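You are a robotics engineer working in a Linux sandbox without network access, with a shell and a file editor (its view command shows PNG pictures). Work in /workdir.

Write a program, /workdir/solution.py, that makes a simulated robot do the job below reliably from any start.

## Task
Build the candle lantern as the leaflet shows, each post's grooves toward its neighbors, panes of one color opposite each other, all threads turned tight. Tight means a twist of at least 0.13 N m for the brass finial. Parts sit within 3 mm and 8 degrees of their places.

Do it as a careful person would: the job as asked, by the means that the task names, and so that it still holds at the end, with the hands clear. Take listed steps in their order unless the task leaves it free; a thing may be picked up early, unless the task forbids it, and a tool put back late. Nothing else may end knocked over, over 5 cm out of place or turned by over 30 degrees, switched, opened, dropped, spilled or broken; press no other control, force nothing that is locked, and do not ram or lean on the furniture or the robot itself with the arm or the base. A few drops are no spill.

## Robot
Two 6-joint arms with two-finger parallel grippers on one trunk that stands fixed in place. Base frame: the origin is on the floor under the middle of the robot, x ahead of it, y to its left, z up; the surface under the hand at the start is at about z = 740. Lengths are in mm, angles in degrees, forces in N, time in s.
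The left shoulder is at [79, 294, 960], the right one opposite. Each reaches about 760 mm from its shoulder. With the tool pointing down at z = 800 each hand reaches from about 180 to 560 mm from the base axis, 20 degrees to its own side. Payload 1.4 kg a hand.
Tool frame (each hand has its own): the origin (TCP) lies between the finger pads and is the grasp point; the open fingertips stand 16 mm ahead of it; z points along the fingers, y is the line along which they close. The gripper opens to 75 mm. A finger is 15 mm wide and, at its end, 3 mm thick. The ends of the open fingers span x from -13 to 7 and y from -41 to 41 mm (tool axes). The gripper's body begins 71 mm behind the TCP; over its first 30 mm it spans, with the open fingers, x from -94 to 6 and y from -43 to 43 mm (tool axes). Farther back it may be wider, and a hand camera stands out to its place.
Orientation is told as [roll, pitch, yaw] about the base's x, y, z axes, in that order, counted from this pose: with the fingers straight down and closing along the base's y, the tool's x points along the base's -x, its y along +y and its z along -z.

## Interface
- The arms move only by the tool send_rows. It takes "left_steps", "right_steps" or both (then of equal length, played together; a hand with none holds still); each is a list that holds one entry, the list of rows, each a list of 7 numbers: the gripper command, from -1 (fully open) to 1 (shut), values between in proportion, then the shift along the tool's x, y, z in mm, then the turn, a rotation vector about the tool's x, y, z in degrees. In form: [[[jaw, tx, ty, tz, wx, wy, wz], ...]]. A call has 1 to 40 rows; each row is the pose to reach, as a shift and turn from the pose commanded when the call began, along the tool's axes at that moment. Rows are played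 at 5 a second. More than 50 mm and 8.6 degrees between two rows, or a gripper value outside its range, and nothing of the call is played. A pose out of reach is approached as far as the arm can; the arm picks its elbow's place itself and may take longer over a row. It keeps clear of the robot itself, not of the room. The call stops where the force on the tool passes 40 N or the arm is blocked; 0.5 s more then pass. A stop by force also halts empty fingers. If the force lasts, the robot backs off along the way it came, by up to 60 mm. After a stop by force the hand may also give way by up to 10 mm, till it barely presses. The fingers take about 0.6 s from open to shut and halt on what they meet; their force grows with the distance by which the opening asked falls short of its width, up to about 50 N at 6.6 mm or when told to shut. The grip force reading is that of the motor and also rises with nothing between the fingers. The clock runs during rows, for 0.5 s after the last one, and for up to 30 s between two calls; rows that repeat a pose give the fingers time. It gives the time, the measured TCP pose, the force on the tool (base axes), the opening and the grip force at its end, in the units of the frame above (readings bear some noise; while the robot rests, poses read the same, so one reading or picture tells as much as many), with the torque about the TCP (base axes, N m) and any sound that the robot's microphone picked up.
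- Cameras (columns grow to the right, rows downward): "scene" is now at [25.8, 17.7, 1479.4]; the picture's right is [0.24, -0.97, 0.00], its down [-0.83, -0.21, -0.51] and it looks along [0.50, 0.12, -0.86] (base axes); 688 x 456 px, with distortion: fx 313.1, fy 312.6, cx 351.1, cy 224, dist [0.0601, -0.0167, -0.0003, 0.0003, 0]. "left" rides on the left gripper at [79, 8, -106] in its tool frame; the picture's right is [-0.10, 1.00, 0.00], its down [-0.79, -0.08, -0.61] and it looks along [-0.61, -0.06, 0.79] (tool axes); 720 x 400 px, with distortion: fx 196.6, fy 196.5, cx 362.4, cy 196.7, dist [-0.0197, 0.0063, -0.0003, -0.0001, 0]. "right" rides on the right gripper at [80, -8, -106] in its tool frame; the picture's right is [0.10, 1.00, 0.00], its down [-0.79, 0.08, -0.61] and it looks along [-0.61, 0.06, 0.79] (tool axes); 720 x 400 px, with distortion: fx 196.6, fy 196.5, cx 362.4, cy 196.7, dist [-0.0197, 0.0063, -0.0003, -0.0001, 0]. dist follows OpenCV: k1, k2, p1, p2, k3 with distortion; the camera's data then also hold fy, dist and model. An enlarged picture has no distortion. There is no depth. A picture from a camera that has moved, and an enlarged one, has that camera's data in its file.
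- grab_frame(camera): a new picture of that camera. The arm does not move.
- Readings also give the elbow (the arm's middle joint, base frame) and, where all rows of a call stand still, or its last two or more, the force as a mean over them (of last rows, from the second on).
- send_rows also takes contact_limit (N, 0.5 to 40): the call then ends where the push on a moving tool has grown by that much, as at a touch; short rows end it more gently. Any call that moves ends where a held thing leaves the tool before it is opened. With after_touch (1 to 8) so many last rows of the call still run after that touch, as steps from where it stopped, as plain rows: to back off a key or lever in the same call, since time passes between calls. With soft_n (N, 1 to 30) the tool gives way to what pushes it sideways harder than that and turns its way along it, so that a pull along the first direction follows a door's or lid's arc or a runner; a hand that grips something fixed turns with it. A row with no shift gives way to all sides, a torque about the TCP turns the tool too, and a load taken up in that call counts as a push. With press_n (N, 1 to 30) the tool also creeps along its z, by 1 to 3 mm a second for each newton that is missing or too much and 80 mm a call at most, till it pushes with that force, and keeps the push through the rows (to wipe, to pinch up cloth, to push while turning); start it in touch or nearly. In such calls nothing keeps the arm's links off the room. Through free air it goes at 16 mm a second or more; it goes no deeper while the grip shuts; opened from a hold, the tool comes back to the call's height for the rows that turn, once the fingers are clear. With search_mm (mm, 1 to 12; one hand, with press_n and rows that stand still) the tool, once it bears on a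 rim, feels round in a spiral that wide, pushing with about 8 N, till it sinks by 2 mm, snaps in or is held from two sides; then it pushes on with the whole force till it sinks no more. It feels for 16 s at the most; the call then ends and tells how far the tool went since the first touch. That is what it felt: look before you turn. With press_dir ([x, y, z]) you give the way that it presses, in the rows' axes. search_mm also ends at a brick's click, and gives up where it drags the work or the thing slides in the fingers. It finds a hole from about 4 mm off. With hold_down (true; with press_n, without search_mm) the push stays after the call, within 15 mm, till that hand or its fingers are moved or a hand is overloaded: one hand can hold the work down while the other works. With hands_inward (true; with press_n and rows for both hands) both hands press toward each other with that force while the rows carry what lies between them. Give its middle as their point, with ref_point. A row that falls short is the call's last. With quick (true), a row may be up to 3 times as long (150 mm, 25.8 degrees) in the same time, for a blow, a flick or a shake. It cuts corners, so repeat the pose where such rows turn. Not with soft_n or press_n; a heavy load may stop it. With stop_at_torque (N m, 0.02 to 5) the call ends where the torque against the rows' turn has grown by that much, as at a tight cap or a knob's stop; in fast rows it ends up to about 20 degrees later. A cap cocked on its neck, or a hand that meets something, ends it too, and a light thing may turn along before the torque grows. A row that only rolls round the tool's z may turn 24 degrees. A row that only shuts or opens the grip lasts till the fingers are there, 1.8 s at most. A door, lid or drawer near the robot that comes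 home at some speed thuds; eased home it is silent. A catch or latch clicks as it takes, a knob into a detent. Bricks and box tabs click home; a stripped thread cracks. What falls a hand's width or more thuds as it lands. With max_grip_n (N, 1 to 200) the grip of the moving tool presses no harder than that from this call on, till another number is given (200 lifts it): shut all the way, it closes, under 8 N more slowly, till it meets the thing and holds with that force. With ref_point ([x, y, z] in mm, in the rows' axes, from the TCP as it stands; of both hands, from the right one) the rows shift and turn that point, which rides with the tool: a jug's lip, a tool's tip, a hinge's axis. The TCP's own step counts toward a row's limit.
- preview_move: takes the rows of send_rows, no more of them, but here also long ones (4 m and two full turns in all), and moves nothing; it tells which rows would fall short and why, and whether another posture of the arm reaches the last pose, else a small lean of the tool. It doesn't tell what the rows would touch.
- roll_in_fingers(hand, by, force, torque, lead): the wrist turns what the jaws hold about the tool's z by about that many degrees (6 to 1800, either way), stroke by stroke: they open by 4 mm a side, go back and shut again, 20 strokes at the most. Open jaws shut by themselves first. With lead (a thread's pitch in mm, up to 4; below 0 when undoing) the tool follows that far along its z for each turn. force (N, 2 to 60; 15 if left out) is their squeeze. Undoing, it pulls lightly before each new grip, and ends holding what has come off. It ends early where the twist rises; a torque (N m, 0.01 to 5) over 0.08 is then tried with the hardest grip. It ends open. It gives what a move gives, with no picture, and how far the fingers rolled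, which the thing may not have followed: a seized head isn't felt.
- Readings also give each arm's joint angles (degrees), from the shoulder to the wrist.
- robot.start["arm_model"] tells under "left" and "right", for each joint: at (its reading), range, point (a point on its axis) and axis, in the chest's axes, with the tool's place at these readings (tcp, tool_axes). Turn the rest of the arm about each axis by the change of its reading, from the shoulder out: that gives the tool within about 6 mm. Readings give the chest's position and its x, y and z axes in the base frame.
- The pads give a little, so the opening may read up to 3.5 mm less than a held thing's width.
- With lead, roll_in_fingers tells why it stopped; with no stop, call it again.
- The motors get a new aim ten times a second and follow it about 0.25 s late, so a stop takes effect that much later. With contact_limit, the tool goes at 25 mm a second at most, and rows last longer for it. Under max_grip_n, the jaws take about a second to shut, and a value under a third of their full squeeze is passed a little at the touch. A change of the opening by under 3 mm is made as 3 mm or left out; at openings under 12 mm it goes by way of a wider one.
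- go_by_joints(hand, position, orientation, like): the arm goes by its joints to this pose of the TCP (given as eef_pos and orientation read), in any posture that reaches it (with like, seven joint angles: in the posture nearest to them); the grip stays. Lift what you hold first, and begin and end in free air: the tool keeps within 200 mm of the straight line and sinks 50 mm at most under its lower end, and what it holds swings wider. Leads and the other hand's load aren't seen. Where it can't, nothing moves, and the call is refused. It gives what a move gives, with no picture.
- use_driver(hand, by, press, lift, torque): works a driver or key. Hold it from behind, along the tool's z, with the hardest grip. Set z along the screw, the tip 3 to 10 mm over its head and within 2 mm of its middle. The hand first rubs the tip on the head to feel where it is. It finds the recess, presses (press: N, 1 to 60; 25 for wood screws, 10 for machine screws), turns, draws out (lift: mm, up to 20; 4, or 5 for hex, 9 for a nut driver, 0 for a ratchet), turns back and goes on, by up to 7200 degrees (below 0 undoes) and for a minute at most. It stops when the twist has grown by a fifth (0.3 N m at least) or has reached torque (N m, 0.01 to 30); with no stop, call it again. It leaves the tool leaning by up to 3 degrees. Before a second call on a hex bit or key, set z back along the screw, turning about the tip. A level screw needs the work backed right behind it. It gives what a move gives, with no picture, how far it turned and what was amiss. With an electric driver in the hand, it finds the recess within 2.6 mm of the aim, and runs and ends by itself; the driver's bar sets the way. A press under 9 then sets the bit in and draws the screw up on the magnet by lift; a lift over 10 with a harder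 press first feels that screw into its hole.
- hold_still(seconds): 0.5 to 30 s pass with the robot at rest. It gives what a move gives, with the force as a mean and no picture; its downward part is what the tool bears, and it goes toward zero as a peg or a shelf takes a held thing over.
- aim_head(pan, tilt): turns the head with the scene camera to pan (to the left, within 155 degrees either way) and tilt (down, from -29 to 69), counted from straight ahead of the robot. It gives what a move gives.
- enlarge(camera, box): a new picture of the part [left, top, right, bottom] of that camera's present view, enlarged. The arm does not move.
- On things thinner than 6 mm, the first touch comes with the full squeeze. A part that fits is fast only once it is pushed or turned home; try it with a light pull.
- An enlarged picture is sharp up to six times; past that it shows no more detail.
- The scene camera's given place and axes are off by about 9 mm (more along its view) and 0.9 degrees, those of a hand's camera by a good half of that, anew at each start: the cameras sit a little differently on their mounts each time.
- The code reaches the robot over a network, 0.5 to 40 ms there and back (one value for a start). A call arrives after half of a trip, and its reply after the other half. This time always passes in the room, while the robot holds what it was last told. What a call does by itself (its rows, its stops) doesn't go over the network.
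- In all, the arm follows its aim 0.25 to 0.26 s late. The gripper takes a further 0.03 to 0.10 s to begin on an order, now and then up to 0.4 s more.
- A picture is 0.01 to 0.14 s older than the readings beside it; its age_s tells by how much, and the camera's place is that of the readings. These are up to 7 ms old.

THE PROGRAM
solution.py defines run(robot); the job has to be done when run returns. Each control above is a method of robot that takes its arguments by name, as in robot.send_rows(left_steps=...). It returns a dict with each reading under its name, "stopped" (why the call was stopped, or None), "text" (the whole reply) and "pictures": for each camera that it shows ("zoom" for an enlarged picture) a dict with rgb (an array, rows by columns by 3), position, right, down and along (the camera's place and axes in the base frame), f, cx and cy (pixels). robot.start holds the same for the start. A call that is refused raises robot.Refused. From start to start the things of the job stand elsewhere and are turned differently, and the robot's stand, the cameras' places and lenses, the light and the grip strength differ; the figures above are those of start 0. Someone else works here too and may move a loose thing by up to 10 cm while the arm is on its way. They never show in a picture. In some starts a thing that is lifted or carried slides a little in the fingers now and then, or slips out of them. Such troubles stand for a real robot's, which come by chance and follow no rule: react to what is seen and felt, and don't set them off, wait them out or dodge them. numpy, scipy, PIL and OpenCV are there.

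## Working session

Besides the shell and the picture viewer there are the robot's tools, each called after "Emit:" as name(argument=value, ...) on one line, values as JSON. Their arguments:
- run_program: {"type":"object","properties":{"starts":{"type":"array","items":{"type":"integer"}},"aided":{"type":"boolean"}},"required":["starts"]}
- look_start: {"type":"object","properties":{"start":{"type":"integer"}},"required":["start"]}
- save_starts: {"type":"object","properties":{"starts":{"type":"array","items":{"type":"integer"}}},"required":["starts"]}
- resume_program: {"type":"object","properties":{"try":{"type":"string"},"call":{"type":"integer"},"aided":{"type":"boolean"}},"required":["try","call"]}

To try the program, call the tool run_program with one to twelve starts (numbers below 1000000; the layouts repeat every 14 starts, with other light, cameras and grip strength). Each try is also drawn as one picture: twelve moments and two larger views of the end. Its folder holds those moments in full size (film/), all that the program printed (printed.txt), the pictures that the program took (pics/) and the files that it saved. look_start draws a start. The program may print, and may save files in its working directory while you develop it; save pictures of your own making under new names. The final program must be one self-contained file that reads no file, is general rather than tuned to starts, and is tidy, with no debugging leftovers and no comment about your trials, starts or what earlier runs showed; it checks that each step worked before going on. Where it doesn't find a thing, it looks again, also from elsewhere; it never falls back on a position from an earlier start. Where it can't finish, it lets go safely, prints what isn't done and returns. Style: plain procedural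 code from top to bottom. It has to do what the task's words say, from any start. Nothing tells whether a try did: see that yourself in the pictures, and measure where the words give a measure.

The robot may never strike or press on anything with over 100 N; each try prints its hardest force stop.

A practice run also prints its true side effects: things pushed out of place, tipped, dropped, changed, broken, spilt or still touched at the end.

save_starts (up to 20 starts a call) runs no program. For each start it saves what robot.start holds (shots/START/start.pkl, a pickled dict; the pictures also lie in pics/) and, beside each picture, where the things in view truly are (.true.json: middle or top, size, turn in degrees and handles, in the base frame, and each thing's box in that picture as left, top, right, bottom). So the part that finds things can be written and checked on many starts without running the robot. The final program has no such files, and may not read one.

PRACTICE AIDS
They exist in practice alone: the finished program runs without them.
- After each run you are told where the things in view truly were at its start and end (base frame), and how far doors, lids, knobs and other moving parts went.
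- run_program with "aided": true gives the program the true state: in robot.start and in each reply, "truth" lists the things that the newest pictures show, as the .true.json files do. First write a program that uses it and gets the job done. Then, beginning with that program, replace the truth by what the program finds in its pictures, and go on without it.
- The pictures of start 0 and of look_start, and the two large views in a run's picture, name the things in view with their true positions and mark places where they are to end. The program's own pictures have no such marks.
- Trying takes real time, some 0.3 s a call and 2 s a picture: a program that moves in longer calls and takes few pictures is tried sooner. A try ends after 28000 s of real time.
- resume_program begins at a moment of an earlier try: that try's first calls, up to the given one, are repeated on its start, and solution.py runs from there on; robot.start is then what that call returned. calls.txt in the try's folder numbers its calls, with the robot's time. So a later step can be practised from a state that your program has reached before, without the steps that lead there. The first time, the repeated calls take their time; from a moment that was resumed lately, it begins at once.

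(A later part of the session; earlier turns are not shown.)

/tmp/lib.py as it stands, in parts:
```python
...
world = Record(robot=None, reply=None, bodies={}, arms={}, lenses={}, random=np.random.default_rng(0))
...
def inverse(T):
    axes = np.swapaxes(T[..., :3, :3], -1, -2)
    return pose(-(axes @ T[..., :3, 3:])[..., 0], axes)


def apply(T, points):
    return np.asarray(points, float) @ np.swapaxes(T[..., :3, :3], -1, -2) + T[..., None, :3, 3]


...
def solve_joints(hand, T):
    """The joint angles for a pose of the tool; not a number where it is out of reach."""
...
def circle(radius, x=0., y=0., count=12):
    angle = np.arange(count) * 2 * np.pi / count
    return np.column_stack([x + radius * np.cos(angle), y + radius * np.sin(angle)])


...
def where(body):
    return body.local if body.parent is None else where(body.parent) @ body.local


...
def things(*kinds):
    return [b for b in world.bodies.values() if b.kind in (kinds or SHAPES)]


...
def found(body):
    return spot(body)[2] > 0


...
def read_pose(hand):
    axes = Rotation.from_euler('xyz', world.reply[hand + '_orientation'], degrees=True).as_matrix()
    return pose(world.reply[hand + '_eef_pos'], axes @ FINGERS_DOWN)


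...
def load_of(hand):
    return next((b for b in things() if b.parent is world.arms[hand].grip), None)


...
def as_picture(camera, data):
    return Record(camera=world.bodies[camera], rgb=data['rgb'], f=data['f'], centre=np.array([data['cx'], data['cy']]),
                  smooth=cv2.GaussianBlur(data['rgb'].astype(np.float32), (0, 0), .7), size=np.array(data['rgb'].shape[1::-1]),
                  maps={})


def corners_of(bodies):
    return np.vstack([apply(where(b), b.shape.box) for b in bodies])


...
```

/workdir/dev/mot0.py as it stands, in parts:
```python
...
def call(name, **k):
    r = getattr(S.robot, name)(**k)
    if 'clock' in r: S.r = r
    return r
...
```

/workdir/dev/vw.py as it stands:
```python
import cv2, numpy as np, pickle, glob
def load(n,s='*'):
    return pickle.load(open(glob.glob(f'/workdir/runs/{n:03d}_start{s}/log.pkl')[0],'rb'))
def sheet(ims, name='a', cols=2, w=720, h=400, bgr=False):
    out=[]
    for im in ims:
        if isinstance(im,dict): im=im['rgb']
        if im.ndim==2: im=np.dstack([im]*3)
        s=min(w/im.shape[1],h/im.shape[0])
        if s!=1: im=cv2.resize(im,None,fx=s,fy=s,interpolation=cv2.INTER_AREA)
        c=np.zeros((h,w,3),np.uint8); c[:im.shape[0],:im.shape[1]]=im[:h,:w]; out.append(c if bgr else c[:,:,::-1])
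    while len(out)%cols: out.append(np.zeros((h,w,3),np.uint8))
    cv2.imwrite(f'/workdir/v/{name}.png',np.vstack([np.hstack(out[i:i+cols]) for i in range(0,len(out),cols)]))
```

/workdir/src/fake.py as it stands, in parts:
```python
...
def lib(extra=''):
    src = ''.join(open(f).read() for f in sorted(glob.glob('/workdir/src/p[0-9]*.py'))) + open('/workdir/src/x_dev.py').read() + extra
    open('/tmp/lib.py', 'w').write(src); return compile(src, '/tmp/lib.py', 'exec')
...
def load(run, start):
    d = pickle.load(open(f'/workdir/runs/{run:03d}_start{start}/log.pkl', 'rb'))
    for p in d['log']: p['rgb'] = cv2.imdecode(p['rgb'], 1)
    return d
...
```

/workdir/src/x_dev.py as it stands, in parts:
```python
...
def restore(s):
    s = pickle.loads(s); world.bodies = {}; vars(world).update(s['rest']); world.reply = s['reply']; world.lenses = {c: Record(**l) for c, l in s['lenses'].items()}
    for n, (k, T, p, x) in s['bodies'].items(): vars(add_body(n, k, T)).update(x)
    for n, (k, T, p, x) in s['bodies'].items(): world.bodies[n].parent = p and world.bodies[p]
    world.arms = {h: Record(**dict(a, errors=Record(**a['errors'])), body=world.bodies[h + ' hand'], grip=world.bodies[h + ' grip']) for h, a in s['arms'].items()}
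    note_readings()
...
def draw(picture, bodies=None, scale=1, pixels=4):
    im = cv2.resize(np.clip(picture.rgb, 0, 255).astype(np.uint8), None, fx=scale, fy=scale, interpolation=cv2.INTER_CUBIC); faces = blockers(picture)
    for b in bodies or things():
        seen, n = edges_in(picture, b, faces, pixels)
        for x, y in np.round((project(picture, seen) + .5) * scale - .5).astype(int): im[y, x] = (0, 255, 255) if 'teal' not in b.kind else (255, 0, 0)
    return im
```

```bash
cd /workdir/runs && grep -v 'travel\|sight_marks' 015_start42/trace.txt | cut -c1-330 | tail -n +152 | sed 's/stopped in row \([0-9]*\) (\(.\)[a-z]* hand): the force on the tool changed by as much as was asked; the commanded pose now lies on the row.s line, as far along as the tool got/row \1 touch/' | tail -42; echo ------; grep -v 'travel\|sight_marks' 015_start47/trace.txt | cut -c1-330 | sed 's/stopped in row \([0-9]*\) (\(.\)[a-z]* hand): the force on the tool changed by as much as was asked; the commanded pose now lies on the row.s line, as far along as the tool got/row \1 touch/' | tail -22
```

```text
 510  610s   look l d1 pane 1 0.93/285 base 0.91/272 drift [ 0.   1.  -0.5 -0.   0.  -0. ] slide [ 0.2 -1.2 -0.6 -0.2 -0.2  0.1] miss [ -3.    0.9 121.6   0.1   0.5   0.4]
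 512  612s    STOP row 3 touch  [ 0.8 -1.7  0. ]
 512  612s   feel_way left 7.2 [ 0.8 -1.7  0. ]
 515  613s   look l d1 pane 1 0.94/281 base 0.87/272 drift [-0.3  1.1  0.1 -0.   0.  -0. ] slide [ 0.1 -1.3 -0.4 -0.1 -0.1  0.1] miss [ -1.4   0.5 117.4   0.    0.3   0.2]
 520  616s   look l d1 pane 1 0.91/288 base 0.90/274 drift [-0.2  1.1 -0.2 -0.  -0.   0. ] slide [ 0.2 -1.3 -0.6 -0.2 -0.3  0.1] miss [ -0.3  -0.2 123.5  -0.1  -0.1  -0. ]
 522  620s   feel_way left 0.0 [-0.6 -0.3 -0.3]
 525  621s   look l d1 pane 1 0.91/269 base 0.84/275 drift [-0.1  1.  -0.4 -0.   0.  -0. ] slide [ 0.2 -1.2 -0.6 -0.2 -0.3  0.1] miss [ -0.1  -0.1 110.4  -0.1  -0.1  -0.1]
 526  626s   feel_way left 0.0 [ 0.   0.9 -0.3]
 527  628s    STOP row 6 touch  [-1.1  0.5 -0.1]
 527  628s   feel_way left 3.0 [-1.1  0.5 -0.1]
 532  632s   look l d1 base 0.83/353 pane 1 0.88/143 drift [ 0.5  1.8 -0.2 -0.1  0.1 -0. ] at [ 1.8 50.5 20.3  0.  -0.6 -0. ]
 532  632s persist fit_panes 
 532  632s carry pane 2 left tilt 20 cost 0.2 to [-50.   0.  20.   0.   0.  90.] real 692
 537  637s   look l d1 rack 0.82/1493 pane 2 0.89/334 drift [-0.2  0.6 -0.6 -0.1  0.1 -0.1] at [ 0.3 22.5  8.   2.4 -0.  -0.1]
 539  640s   feel_way left 0.0 [-0.4 -1.  -0.1]
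 540  642s   feel_way left 0.0 [1.2 0.5 0. ]
 542  644s   take width 4.3
 547  652s   look l d1 pane 2 0.82/271 base 0.89/243 drift [-0.1  0.1 -0.3  0.1  0.   0. ] slide [ 0.1 -0.4  0.5  0.1 -0.1 -0. ] miss [ -0.   -2.6 132.4  -0.3   0.2  -0.4]
 551  654s   look l d1 pane 2 0.82/265 base 0.88/243 drift [ 0.  -0.2 -0.3  0.2  0.   0.1] slide [-0.2 -0.5  1.   0.  -0.   0.1] miss [  0.   -2.2 122.4  -0.1   0.3  -0.4]
 555  657s   look l d1 pane 2 0.88/265 base 0.88/243 drift [-0.3  0.2 -0.2  0.2  0.   0. ] slide [-0.2 -0.6  1.1  0.1  0.1  0.1] miss [  0.4  -0.4 122.3   0.1   0.2  -0.1]
 557  660s   feel_way left 0.0 [ 0.  -0.7  0.1]
 560  661s   look l d1 pane 2 0.81/249 base 0.88/240 drift [-0.5  0.3 -0.1  0.1  0.  -0. ] slide [ 0.  -0.5  0.7  0.   0.1  0. ] miss [ -0.4   0.2 111.    0.1   0.2   0.1]
 561  666s   feel_way left 0.0 [-0.5  0.1  0.3]
 562  668s    STOP row 6 touch  [-1.3  0.9  0.9]
 562  668s   feel_way left 2.2 [-1.3  0.9  0.9]
 567  672s   look l d1 base 0.90/353 pane 2 0.96/140 drift [-0.5  0.3  0.4  0.2  0.1 -0. ] at [-49.7   0.4  20.1   0.1  -0.2  89.8]
 567  672s carry pane 3 left tilt 35 cost 0.5 to [50. -0. 20.  0.  0. 90.] real 741
 572  678s   look l d1 rack 0.88/1399 pane 3 0.97/284 drift [-0.8  0.6 -0.8 -0.  -0.  -0.2] at [ 0.1 67.4  8.  -2.8  0.1  0.1]
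 574  680s   feel_way left 0.0 [0.2 0.4 0.7]
 575  682s   feel_way left 0.0 [ 0.9 -1.   0.2]
 577  685s   take width 4.3
 582  694s   look l d1 pane 3 0.89/194 base 0.91/130 drift [-1.  -0.4 -1.   0.1 -0.1  0.1] slide [ 1.4 -0.4  3.4 -0.3 -1.5  0.2] miss [  7.3   1.5 136.3   0.1  -3.1  -0.5]
 583  695s    ASTRAY [-12.6   0.9  -7.1   0.5  -3.   -0.8] [ 60.2  20.7  77.8  58.4 119.   56.2] [ 60.2  19.1  78.1  57.2 121.2  55.7] clock: 695.1|left_eef_pos: [324.6, -51.3, 1015.2]|left_orientation: [-6.9, -39.0, 5.2]|left_force: [-4.2, 1.1, 15.7]|left_ft_torque: [0.16, -0.26, 0.06]|left_grip_width: 4.3|left_finger_force: 30
 584  696s    ASTRAY [-13.    0.9  -6.7   0.5  -3.1  -0.8] [ 60.2  20.7  77.8  58.4 119.   56.2] [ 60.2  19.2  78.1  57.2 121.3  55.8] clock: 696.1|left_eef_pos: [325.1, -51.3, 1015.1]|left_orientation: [-6.9, -39.1, 5.3]|left_force: [-4.9, 1.4, 14.9]|left_mean force: [-4.92, 1.29, 15.58]|left_ft_torque: [0.15, -0.25, 0.05]|left
 584  696s   carry TROUBLE the left arm was stopped: it fell short
 584  696s regroup
 585  704s    ASTRAY [-4.4 -4.3 -5.1 -2.2 -0.1  2.2] [-91.  -17.2 104.4  57.9  88.7  -4.6] [-87.9 -16.9 102.7  59.   92.7  -4.2] clock: 704.5|left_eef_pos: [59.6, 586.0, 1068.3]|left_orientation: [5.6, -34.8, 82.8]|left_force: [0.7, -0.4, -1.7]|left_ft_torque: [0.02, -0.04, 0.01]|left_grip_width: 4.3|left_finger_force: 30.0|lef
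 586  706s    ASTRAY [-4.6 -4.5 -5.1 -2.1 -0.1  2.2] [-91.  -17.2 104.4  57.9  88.7  -4.6] [-87.9 -16.8 102.7  59.   92.6  -4.2] clock: 705.5|left_eef_pos: [59.8, 586.1, 1068.4]|left_orientation: [5.5, -34.8, 82.8]|left_force: [0.9, -0.2, -0.9]|left_mean force: [-0.33, -0.58, -0.88]|left_ft_torque: [-0.02, 0.01, -0.03]|left_gri
 586  706s   resurvey TROUBLE the left arm was stopped: it fell short
 586  706s   regroup TROUBLE the left arm was stopped: it fell short
 586  706s   persist TROUBLE the left arm was stopped: it fell short
 586  706s END real 778
------
 619  688s   look l d1 pane 3 0.89/134 base 0.81/69 drift [-0.1 -1.1  0.8 -0.2 -0.1 -0. ] slide [-9.2 -0.7 13.5 -0.6  2.4  0.4] miss [ -7.5   1.7 123.8   0.2   1.2   0.3]
 623  691s   look l d1 pane 3 0.89/141 base 0.85/67 drift [-0.8 -0.9  0.9 -0.2 -0.2 -0. ] slide [-8.7 -0.8 13.5 -0.5  2.8  0.5] miss [ -6.3   0.8 125.3   0.3   0.3   0.4]
 627  693s   look l d1 pane 3 0.88/141 base 0.84/67 drift [-0.7 -0.8  1.1 -0.2 -0.2 -0. ] slide [-8.7 -0.8 13.8 -0.6  3.   0.5] miss [ -6.    0.8 125.6   0.2   0.1   0.4]
 629  696s    STOP row 6 touch  [-0.2 -0.4  0.7]
 630  697s    STOP row 3 touch  [-0.7 -0.2  0.2]
 630  697s   feel_way left 7.3 [-0.7 -0.2  0.2]
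 633  698s   look l d1 pane 3 0.79/136 base 0.91/82 drift [ 0.3 -0.9  0.6 -0.2 -0.  -0.1] slide [-9.  -0.8 14.1 -0.6  3.1  0.5] miss [  1.4   5.6 117.9   0.1  -1.2  -0.4]
 638  701s   look l d1 pane 3 0.87/142 base 0.94/77 drift [ 0.2 -0.8  0.9 -0.2  0.  -0.1] slide [-9.8 -0.8 13.1 -0.5  1.9  0.4] miss [ -0.3   5.9 124.4   1.1   0.6  -0.3]
 642  703s   look l d1 pane 3 0.86/141 base 0.90/83 drift [ 0.8 -1.7  0.3 -0.1  0.  -0.1] slide [-8.9 -0.8 12.7 -0.4  2.1  0.4] miss [  2.7   5.7 124.8   1.   -0.3  -0.3]
 646  705s   look l d1 pane 3 0.82/140 base 0.89/84 drift [ 0.8 -1.8  0.1 -0.1  0.  -0.1] slide [-9.9 -0.7 12.5 -0.4  2.   0.3] miss [  1.3   5.6 126.    0.9  -0.2  -0.1]
 648  708s    STOP row 5 touch  [-0.5 -0.1 -0.4]
 649  709s    STOP row 4 touch  [-0.2  0.6  0.2]
 649  709s   feel_way left 9.3 [-0.2  0.6  0.2]
 652  710s   look l d1 pane 3 0.82/133 base 0.90/82 drift [-0.2 -0.7  0.7 -0.2 -0.1  0. ] slide [-8.2 -0.8 12.7 -0.5  2.7  0.4] miss [  2.    5.6 117.6   0.7  -0.8  -0.1]
 657  713s   look l d1 pane 3 0.83/143 base 0.89/85 drift [ 0.3 -1.   0.7 -0.1  0.   0. ] slide [-9.6 -0.7 12.4 -0.5  1.6  0.2] miss [ -1.3   5.3 123.2   0.9   0.8   0.2]
 661  715s   look l d1 pane 3 0.84/143 base 0.89/85 drift [ 0.6 -1.3  0.6 -0.1  0.1 -0. ] slide [-10.2  -0.7  12.5  -0.5   1.8   0.2] miss [  0.6   5.2 125.4   0.8   0.1   0.3]
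 665  718s   look l d1 pane 3 0.83/144 base 0.85/89 drift [ 0.9 -1.5  0.4 -0.1  0.1 -0.1] slide [-9.5 -0.7 12.8 -0.4  2.1  0.2] miss [  2.    5.1 127.5   0.9  -0.4   0.4]
 667  724s    STOP row 18 touch  [ 0.   0.  -1.4]
 668  726s    STOP row 6 touch  [-0.5  1.4 -0.3]
 668  726s   feel_way left 25.1 [-0.5  1.4 -0.3]
 671  727s   look l d1 pane 3 0.89/137 base 0.88/64 drift [ 0.7 -1.   0.7 -0.2  0.2  0.1] slide [-9.  -0.8 13.  -0.3  2.5  0.3] miss [  7.    2.6 134.8  -1.   -1.2   0.3]
 671  727s END real 890
```

```bash
cd /workdir/src && cat > t_o.py <<'E'
from fake import *
exec(lib())
for S in (42,47):
    d=pickle.load(open(f'/workdir/runs/015_start{S}/log.pkl','rb'))
    for e in d['log']:
        if e['f']!='look': continue
        restore(e['after']); h=e['args'][0]; a=world.arms[h]
        if not load_of(h): continue
        q=solve_joints(h,a.aim)
        print(S,e['call'],h[0],load_of(h).name,'dpos',read_pose(h)[:3,3]-a.aim[:3,3],'dq',np.round(a.readings-q,2),'q',np.round(q))
E
python3 t_o.py | awk 'NR<=75'
```

```text
42 99 r frame dpos [ 0.4 -1.2 -1. ] dq [-0.2  0.4 -0.4  0.2 -0.2 -0.1] q [-14.  31. 111.  30.  80. -71.]
42 122 l base dpos [-0.2  5.   1.5] dq [-0.  -0.3 -0.1  0.9  1.1 -0.5] q [39. 17. 95. 44. 89. -4.]
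42 145 l cup dpos [-2.9  0.5  2.5] dq [ 0.1 -1.   0.8 -0.4 -0.4 -0.2] q [ 55.  24.  86.  63. 115.  84.]
42 149 l cup dpos [-2.  -2.2  2.3] dq [ 0.4 -0.5  0.2 -0.1 -0.1 -0.1] q [ 55.  34. 103.  38. 114.  86.]
42 153 l cup dpos [-2.5 -2.2  1.9] dq [ 0.3 -0.4  0.1  0.1 -0.3  0.1] q [ 55.  35. 104.  35. 115.  86.]
42 157 l cup dpos [-2.7 -2.2  0.4] dq [ 0.3 -0.1 -0.   0.1 -0.6  0.1] q [ 55.  34. 104.  35. 115.  86.]
42 161 l cup dpos [-2.5 -2.   0.2] dq [ 0.1 -0.3  0.3 -0.4 -0.9 -0.3] q [ 56.  34. 104.  35. 116.  87.]
42 167 l cup dpos [-0.1 -0.7  0.1] dq [ 0.1  0.1 -0.2  0.1  0.   0.1] q [ 55.  35. 105.  34. 115.  86.]
42 172 l cup dpos [-1.3 -1.8 -0.4] dq [ 0.3  0.1 -0.  -0.1  0.1  0.3] q [ 55.  34. 104.  35. 116.  86.]
42 177 l cup dpos [ 0.  -0.2  0.1] dq [ 0.   0.  -0.1  0.1  0.   0. ] q [ 56.  35. 105.  34. 116.  87.]
42 198 l candle dpos [ 1.2  1.6 -0.2] dq [-0.5 -0.2  0.5 -0.3 -0.6 -0.5] q [ 43.  21.  92.  57.  62. -75.]
42 202 l candle dpos [-0.   1.1 -0. ] dq [-0.3  0.1 -0.2  0.6 -0.6 -0.8] q [ 43.  26. 105.  37.  62. -74.]
42 206 l candle dpos [0.7 0.6 0.2] dq [-0.2  0.1 -0.3  0.4 -0.2 -0.4] q [ 42.  27. 106.  35.  61. -74.]
42 211 l candle dpos [ 0.4  0.4 -0.8] dq [-0.3  0.1  0.1 -0.1 -0.5 -0.6] q [ 42.  28. 107.  33.  61. -74.]
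42 233 r post 2 dpos [-1.3 -0.8  2.5] dq [ 0.  -0.2 -0.3  0.6 -0.2 -0.1] q [ 49.   2.  91.  63.  72. -36.]
42 237 r post 2 dpos [-1.9 -1.4  0.7] dq [ 0.1 -0.2  0.   0.5 -0.1 -0.2] q [ 49.   1.  94.  60.  72. -35.]
42 241 r post 2 dpos [-0.8 -0.8  0.6] dq [-0.   0.2 -0.4  0.7 -0.  -0.1] q [ 48.   0.  94.  60.  71. -36.]
42 245 r post 2 dpos [-2.2  0.1  1.2] dq [ 0.3 -0.2 -0.1  0.3  0.  -0. ] q [ 48.   1.  94.  61.  72. -36.]
42 250 r post 2 dpos [0. 0. 0.] dq [0. 0. 0. 0. 0. 0.] q [ 48.   0.  96.  60.  71. -36.]
42 255 r post 2 dpos [0.4 0.1 0.1] dq [-0.1 -0.   0.  -0.1 -0.2 -0.3] q [ 48.   0.  95.  60.  71. -36.]
42 260 r post 2 dpos [0.2 0.4 0.1] dq [-0.   0.2 -0.3  0.2 -0.1 -0.2] q [ 48.  -0.  98.  57.  71. -36.]
42 283 l post 0 dpos [-1.5 -1.9 -1.1] dq [ 0.2  0.1  0.1 -0.1 -0.4  0.2] q [ 57.  -1.  96.  64. 115.  55.]
42 287 l post 0 dpos [-1.5 -1.4 -1.2] dq [ 0.2 -0.   0.3 -0.2 -0.3  0.2] q [ 57.  -2.  99.  62. 115.  54.]
42 291 l post 0 dpos [-1.6 -1.8 -1.6] dq [ 0.1  0.1  0.1 -0.2 -0.6  0. ] q [ 57.  -2.  99.  62. 115.  54.]
42 295 l post 0 dpos [-2.1 -1.1 -1.4] dq [ 0.1  0.1  0.   0.2 -0.6  0.3] q [ 57.  -2.  99.  62. 115.  55.]
42 300 l post 0 dpos [ 0.5  0.4 -0.1] dq [-0.1  0.1 -0.   0.   0.  -0.1] q [ 57.  -3. 100.  61. 114.  55.]
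42 305 l post 0 dpos [0.1 0.2 0.2] dq [-0.   0.1 -0.1  0.1  0.1  0. ] q [ 57.  -2.  99.  62. 115.  54.]
42 309 l post 0 dpos [ 0.4 -0.  -0.3] dq [ 0.1  0.2 -0.1  0.1  0.3  0. ] q [ 57.  -2.  99.  62. 115.  55.]
42 314 l post 0 dpos [ 0.9 -0.  -0.3] dq [ 0.   0.3 -0.3  0.2  0.3  0.1] q [ 57.  -2. 102.  59. 115.  55.]
42 336 l post 1 dpos [-0.8 -0.6  2. ] dq [ 0.4 -0.7  0.5 -0.7  0.7  0.7] q [ 29.  10.  85.  58.  55. -54.]
42 340 l post 1 dpos [-2.8 -0.4  1.1] dq [ 0.6 -0.7  0.5 -0.2  0.9  0.7] q [ 28.  10.  88.  56.  55. -54.]
42 344 l post 1 dpos [-2.6  0.2  1.2] dq [ 0.4 -0.7  0.5 -0.1  0.7  0.5] q [ 29.  10.  88.  55.  55. -53.]
42 348 l post 1 dpos [-2.4  0.3  1.3] dq [ 0.4 -0.7  0.4 -0.1  0.7  0.5] q [ 29.  10.  88.  55.  55. -53.]
42 353 l post 1 dpos [-1.7  0.3  1.3] dq [ 0.3 -0.6  0.5 -0.2  0.6  0.4] q [ 29.   9.  91.  53.  55. -53.]
42 376 r post 3 dpos [ 2.4 -2.8  1. ] dq [-0.5 -0.4  0.5 -0.6  0.   0.2] q [ 33.  13.  80.  60.  60. -48.]
42 380 r post 3 dpos [ 2.5 -2.8 -0.5] dq [-0.4 -0.4  0.7 -0.8  0.3  0.1] q [ 33.  12.  83.  57.  59. -48.]
42 384 r post 3 dpos [ 2.7 -2.7  1. ] dq [-0.6 -0.5  0.5 -0.7 -0.1  0. ] q [ 33.  13.  83.  57.  59. -48.]
42 388 r post 3 dpos [ 2.5 -2.9  0.9] dq [-0.4 -0.5  0.5 -0.6  0.2  0. ] q [ 33.  13.  83.  57.  59. -48.]
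42 394 r post 3 dpos [ 0.8  0.2 -0.1] dq [-0.1  0.3 -0.5  0.4 -0.1 -0.4] q [ 33.  12.  85.  56.  59. -48.]
42 399 r post 3 dpos [ 1.   0.6 -0.2] dq [-0.1  0.3 -0.3  0.2 -0.4 -0.5] q [ 33.  13.  83.  58.  58. -50.]
42 403 r post 3 dpos [ 1.4  0.7 -0.6] dq [-0.2  0.3 -0.2 -0.1 -0.5 -0.4] q [ 33.  13.  83.  58.  58. -50.]
42 407 r post 3 dpos [ 1.   0.5 -0.6] dq [-0.2  0.2 -0.1 -0.1 -0.5 -0.2] q [ 33.  13.  83.  58.  58. -50.]
42 412 r post 3 dpos [ 0.8  0.  -2.3] dq [-0.2  0.5 -0.2  0.3 -0.5 -0.6] q [ 33.  13.  86.  55.  58. -50.]
42 435 l post 3 dpos [ 0.4  1.7 -0.5] dq [-0.2 -0.6  1.1 -1.1 -0.2 -0.9] q [ 51.  37.  78.  48. 106.  49.]
42 456 l pane 0 dpos [-1.2 -0.8  0.5] dq [ 0.4  0.2 -0.4  0.3  0.6  0.6] q [ 54.  10.  88.  62.  79. -34.]
42 460 l pane 0 dpos [-0.5  0.4  0.2] dq [ 0.3  0.2 -0.3  0.4  0.7  0.8] q [ 53.  10.  89.  60.  79. -34.]
42 464 l pane 0 dpos [-0.7  0.4 -0.2] dq [ 0.3  0.2 -0.3  0.4  0.9  0.9] q [ 53.  10.  89.  60.  78. -34.]
42 468 l pane 0 dpos [-0.8  0.6 -0.4] dq [ 0.3  0.2 -0.3  0.5  0.8  0.8] q [ 53.  10.  89.  60.  78. -34.]
42 473 l pane 0 dpos [-0.1  0.8 -0.6] dq [ 0.1  0.1 -0.   0.1  0.5  0.4] q [ 53.  10.  92.  57.  78. -34.]
42 495 l pane 1 dpos [2.1 2.3 0.4] dq [-0.2 -0.2  0.2 -0.2  0.5  0.1] q [ 39.  20.  77.  59.  68. -46.]
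42 499 l pane 1 dpos [ 1.   2.6 -1. ] dq [-0.1 -0.2  0.5 -0.3  0.6  0.1] q [ 39.  20.  78.  57.  68. -46.]
42 503 l pane 1 dpos [ 0.7  2.1 -1.3] dq [-0.1  0.   0.1  0.1  0.5  0.1] q [ 39.  20.  79.  57.  67. -46.]
42 507 l pane 1 dpos [ 0.8  2.  -1.5] dq [-0.1 -0.1  0.3 -0.1  0.6  0.2] q [ 39.  20.  79.  57.  67. -46.]
42 512 l pane 1 dpos [-0.1  0.  -0.1] dq [ 0.  -0.   0.1 -0.   0.   0. ] q [ 39.  20.  80.  56.  68. -46.]
42 517 l pane 1 dpos [-0.2 -0.   0.1] dq [ 0.   0.1 -0.2  0.2 -0.1 -0.1] q [ 39.  20.  79.  57.  67. -46.]
42 522 l pane 1 dpos [ 0.  -0.2 -0.7] dq [-0.1  0.1  0.1 -0.1 -0.2 -0.1] q [ 39.  20.  82.  54.  68. -46.]
42 544 l pane 2 dpos [ 1.6 -1.7 -0.4] dq [-0.   0.7 -0.7  0.2 -0.1 -0.1] q [ 45.  10.  87.  64. 104.  44.]
42 548 l pane 2 dpos [ 0.4 -1.6 -0.2] dq [-0.   0.4 -0.4  0.1 -0.4 -0.2] q [ 45.  10.  89.  62. 105.  44.]
42 552 l pane 2 dpos [ 0.6 -0.9 -0.6] dq [ 0.   0.3 -0.3  0.  -0.1 -0.1] q [ 45.  10.  89.  62. 105.  44.]
42 557 l pane 2 dpos [ 0.1 -0.3 -0.3] dq [-0.   0.3 -0.3  0.2 -0.1 -0.1] q [ 45.  10.  92.  59. 105.  44.]
42 579 l pane 3 dpos [2.9 2.3 7.4] dq [-0.1 -1.   0.2 -0.5  1.  -0.7] q [ 61.  20.  78.  59. 121.  56.]
47 100 r frame dpos [0.3 0.  1.7] dq [-0.  -0.1 -0.2  0.3 -0.1 -0.3] q [-11.  61.  56.  54.  88. -16.]
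47 123 l base dpos [-2.6  6.  -2.4] dq [-0.   0.2 -0.1  1.5  0.8 -0.7] q [39. 19. 96. 42. 87. -5.]
47 145 l cup dpos [ 1.1 -1.  -0.7] dq [ 0.1  0.7 -0.9  0.6  0.2  0.1] q [ 47.  21.  94.  48.  85. -12.]
47 149 l cup dpos [-2.5 -0.1  1. ] dq [ 0.3 -0.2 -0.1  0.6 -0.  -0. ] q [ 47.  32. 109.  22.  85. -11.]
47 153 l cup dpos [-2.  -0.3  0.6] dq [ 0.2  0.  -0.3  0.7 -0.   0.2] q [ 47.  33. 110.  20.  84. -11.]
47 157 l cup dpos [-2.2 -0.5  0.4] dq [ 0.2 -0.1 -0.   0.3 -0.1  0.1] q [ 47.  34. 109.  20.  85. -11.]
47 161 l cup dpos [-2.  -1.2  0.5] dq [ 0.3  0.1 -0.3  0.5 -0.   0.4] q [ 47.  34. 108.  21.  85. -11.]
47 166 l cup dpos [ 0.5 -0.4  0.1] dq [-0.   0.2 -0.3  0.3  0.  -0. ] q [ 47.  35. 108.  21.  85. -10.]
47 171 l cup dpos [ 0.6 -0.  -1. ] dq [-0.1  0.3 -0.3  0.1 -0.2 -0.1] q [ 47.  33. 110.  20.  85. -11.]
47 176 l cup dpos [ 0.  -0.8  0.9] dq [ 0.1 -0.1 -0.  -0.   0.1  0.1] q [ 47.  34. 111.  17.  84. -11.]
47 197 l candle dpos [ 0.8 -0.2  0.5] dq [-0.2  0.3 -0.5  0.4 -0.4 -0.3] q [ 49.  17. 100.  40.  92.   3.]
47 201 l candle dpos [ 0.1 -0.3 -1.3] dq [-0.1  0.4 -0.3  0.2 -0.3 -0.1] q [ 49.  24. 113.  20.  93.   3.]
47 205 l candle dpos [-0.1  0.5  0.1] dq [-0.1  0.  -0.1  0.3 -0.2 -0. ] q [ 49.  25. 113.  18.  93.   3.]
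47 210 l candle dpos [ 0.4 -0.1 -1. ] dq [-0.1  0.3 -0.2  0.  -0.2 -0.3] q [ 49.  26. 115.  15.  93.   3.]
```

```bash
cd /workdir/runs && sed -i 's/stopped in row \([0-9]*\) (\(.\)[a-z]* hand): the force on the tool changed by as much as was asked; the commanded pose now lies on the row.s line, as far along as the tool got/row \1 touch/' 015_*/trace.txt; grep -n 'carry pane 3' -A16 015_start47/trace.txt | cut -c1-260; cat /workdir/dev/vw.py; cd ../src; cat > t_p.py <<'E'
# show logged looks: t_p.py run start call [call...]
from fake import *
exec(lib())
def pics_of(e):
    return [as_picture(p['cam'], dict(p, rgb=cv2.imdecode(p['rgb'],1))) for p in e['pics']]
if __name__=='__main__':
    ims=[]
    for a in sys.argv[1:]:
        run,S,c=map(int,a.split(':'))
        d=pickle.load(open(f'/workdir/runs/{run:03d}_start{S}/log.pkl','rb'))
        e=min([e for e in d['log'] if e['f']=='look'],key=lambda e:abs(e['call']+3-c)); restore(e['after'])
        for p in pics_of(e): ims.append(draw(p,[b for b in things() if found(b)]))
    sheet(ims,'p',2)
E
python3 t_p.py 15:42:582 15:47:610
```

```text
211: 526  618s carry pane 3 left tilt 40 cost 0.8 to [ 0. 50. 20.  0.  0.  0.] real 700
212- 531  623s   look l d1 rack 0.89/1318 pane 3 0.84/290 drift [ 0.8  0.6 -1.3  0.1  0.2  0.1] at [-0.7 67.7  8.  -2.5 -0.1 -0.5]
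213- 533  626s   feel_way left 0.0 [-0.6 -0.5  0.9]
214- 534  627s   feel_way left 0.0 [ 0.7 -0.1  0.1]
215- 536  630s   take width 4.2
216- 541  638s   look l d1 pane 3 0.79/156 base 0.86/114 drift [ 0.2 -0.8 -0.4  0.1  0.   0.1] slide [-1.  -0.1  1.8 -0.3  0.5  0.3] miss [  0.8  -2.2 129.7  -0.3  -0.9  -0.2]
217- 545  641s   look l d1 pane 3 0.84/148 base 0.80/100 drift [-0.3  0.7  0.1 -0.1 -0.   0.2] slide [-4.3 -0.2  3.5 -0.3 -1.1  0.5] miss [ -4.9  -3.  121.3  -0.5   1.   -0.3]
218- 549  643s   look l d1 pane 3 0.83/151 base 0.80/113 drift [-0.9  0.4  0.3 -0.2 -0.1  0.1] slide [-5.8 -0.4  5.1 -0.4 -1.6  0.4] miss [ -6.   -1.8 123.4  -0.1   0.9   0.1]
219- 553  645s   look l d1 pane 3 0.94/142 base 0.82/114 drift [-1.   0.2  0.5 -0.2 -0.2  0.1] slide [-5.5 -0.3  6.6 -0.4  0.6  0.3] miss [ -2.7  -1.5 122.5   0.   -1.2   0.2]
220- 555  648s    STOP row 4 touch  [ 2.4 -0.7  0.6]
221- 555  648s   feel_way left 9.9 [ 2.4 -0.7  0.6]
222- 558  649s   look l d1 pane 3 0.88/138 base 0.87/76 drift [-0.5  0.2  0.7 -0.2 -0.1  0. ] slide [-6.4 -0.4  7.1 -0.4  0.7  0.5] miss [ -3.9   0.  120.    0.2   0.2  -0.2]
223- 563  652s   look l d1 pane 3 0.89/141 base 0.88/65 drift [-1.   0.5  0.8 -0.2 -0.2  0.1] slide [-6.1 -0.5  7.8 -0.3  1.   0.5] miss [ -3.5  -0.3 125.2   0.1   0.3   0. ]
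224- 567  654s   look l d1 pane 3 0.90/144 base 0.87/67 drift [-1.1  0.6  1.  -0.2 -0.2  0.1] slide [-7.7 -0.5  8.9 -0.4  0.5  0.4] miss [ -6.3  -0.2 125.2   0.1   0.9   0.3]
225- 571  656s   look l d1 pane 3 0.90/144 base 0.87/67 drift [-1.3  0.6  1.  -0.2 -0.2  0.1] slide [-7.6 -0.5  9.  -0.4  0.4  0.4] miss [ -6.7  -0.3 125.4   0.    1.4   0.5]
226- 573  658s    STOP row 4 touch  [-0.1  0.2 -0.8]
227- 573  658s   feel_way left 13.6 [-0.1  0.2 -0.8]
import cv2, numpy as np, pickle, glob
def load(n,s='*'):
    return pickle.load(open(glob.glob(f'/workdir/runs/{n:03d}_start{s}/log.pkl')[0],'rb'))
def sheet(ims, name='a', cols=2, w=720, h=400, bgr=False):
    out=[]
    for im in ims:
        if isinstance(im,dict): im=im['rgb']
        if im.ndim==2: im=np.dstack([im]*3)
        s=min(w/im.shape[1],h/im.shape[0])
        if s!=1: im=cv2.resize(im,None,fx=s,fy=s,interpolation=cv2.INTER_AREA)
        c=np.zeros((h,w,3),np.uint8); c[:im.shape[0],:im.shape[1]]=im[:h,:w]; out.append(c if bgr else c[:,:,::-1])
    while len(out)%cols: out.append(np.zeros((h,w,3),np.uint8))
    cv2.imwrite(f'/workdir/v/{name}.png',np.vstack([np.hstack(out[i:i+cols]) for i in range(0,len(out),cols)]))
```

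View /workdir/v/p.png

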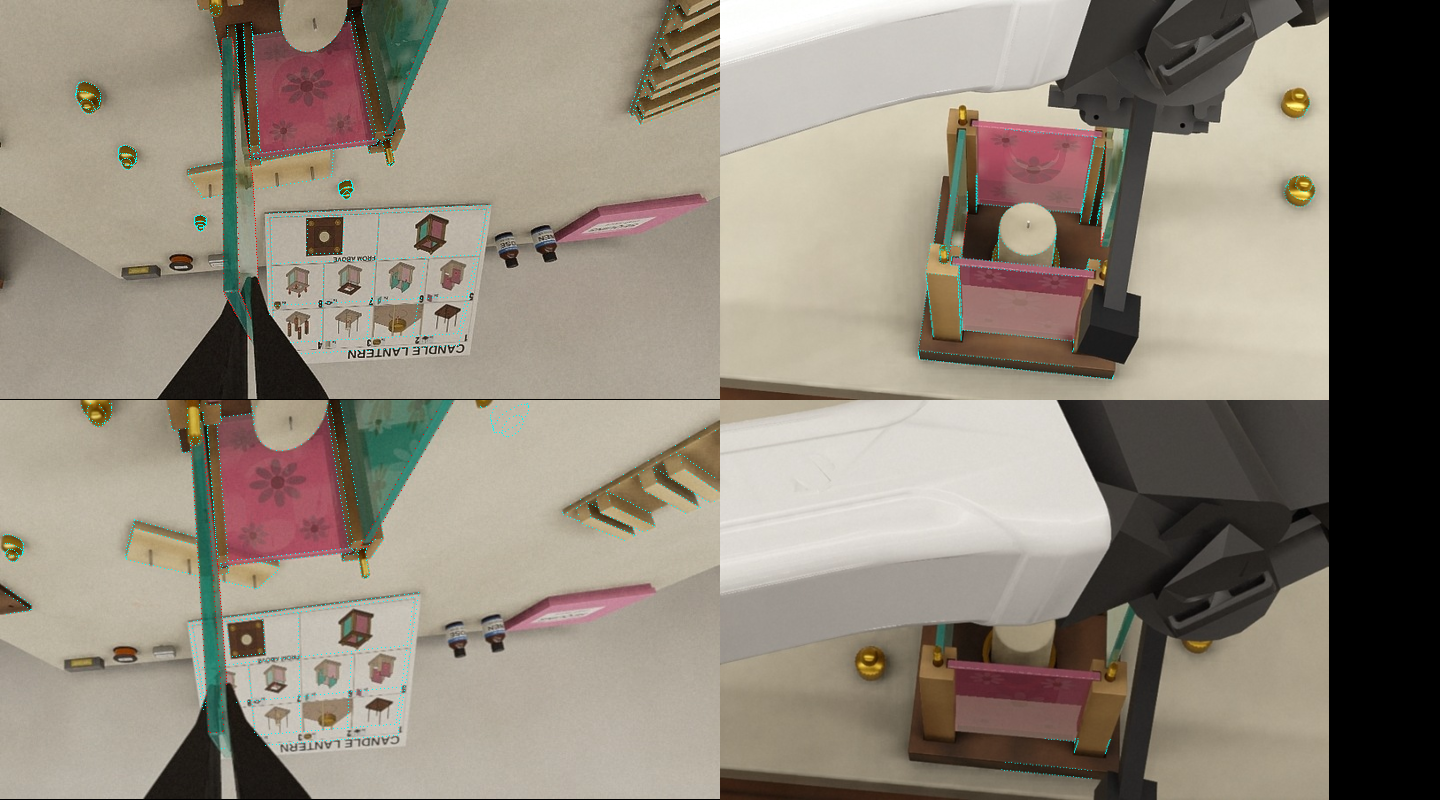

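```bash
cd /workdir/src; cat > t_q.py <<'E'
from t_p import *
def common(p,f=600,c=(150,560),size=(400,800)):
    k=f/p.f
    return cv2.warpAffine(p.rgb,np.array([[k,0,c[0]-k*p.centre[0]],[0,k,c[1]-k*p.centre[1]]]),size,flags=cv2.INTER_CUBIC)
ims=[]
for a in sys.argv[1:]:
    run,S,c=map(int,a.split(':'))
    d=pickle.load(open(f'/workdir/runs/{run:03d}_start{S}/log.pkl','rb'))
    e=min([e for e in d['log'] if e['f']=='look'],key=lambda e:abs(e['call']+3-c)); restore(e['after'])
    p=pics_of(e)[0]; im=common(p,size=(240,800)); h=e['args'][0]
    if load_of(h):
        seen=apply(inverse(where(p.camera)),corners_of([load_of(h)])); 
        for x,y in (seen[:,:2]/seen[:,2:]*600+(150,560)).round().astype(int): cv2.circle(im,(x,y),2,(255,0,0),-1)
    ims.append(im)
sheet(ims,'p',6,240,800)
E
python3 t_q.py 15:47:541 15:47:553 15:47:571 15:47:671 15:42:547 15:42:582
```

```text
(no output)
```

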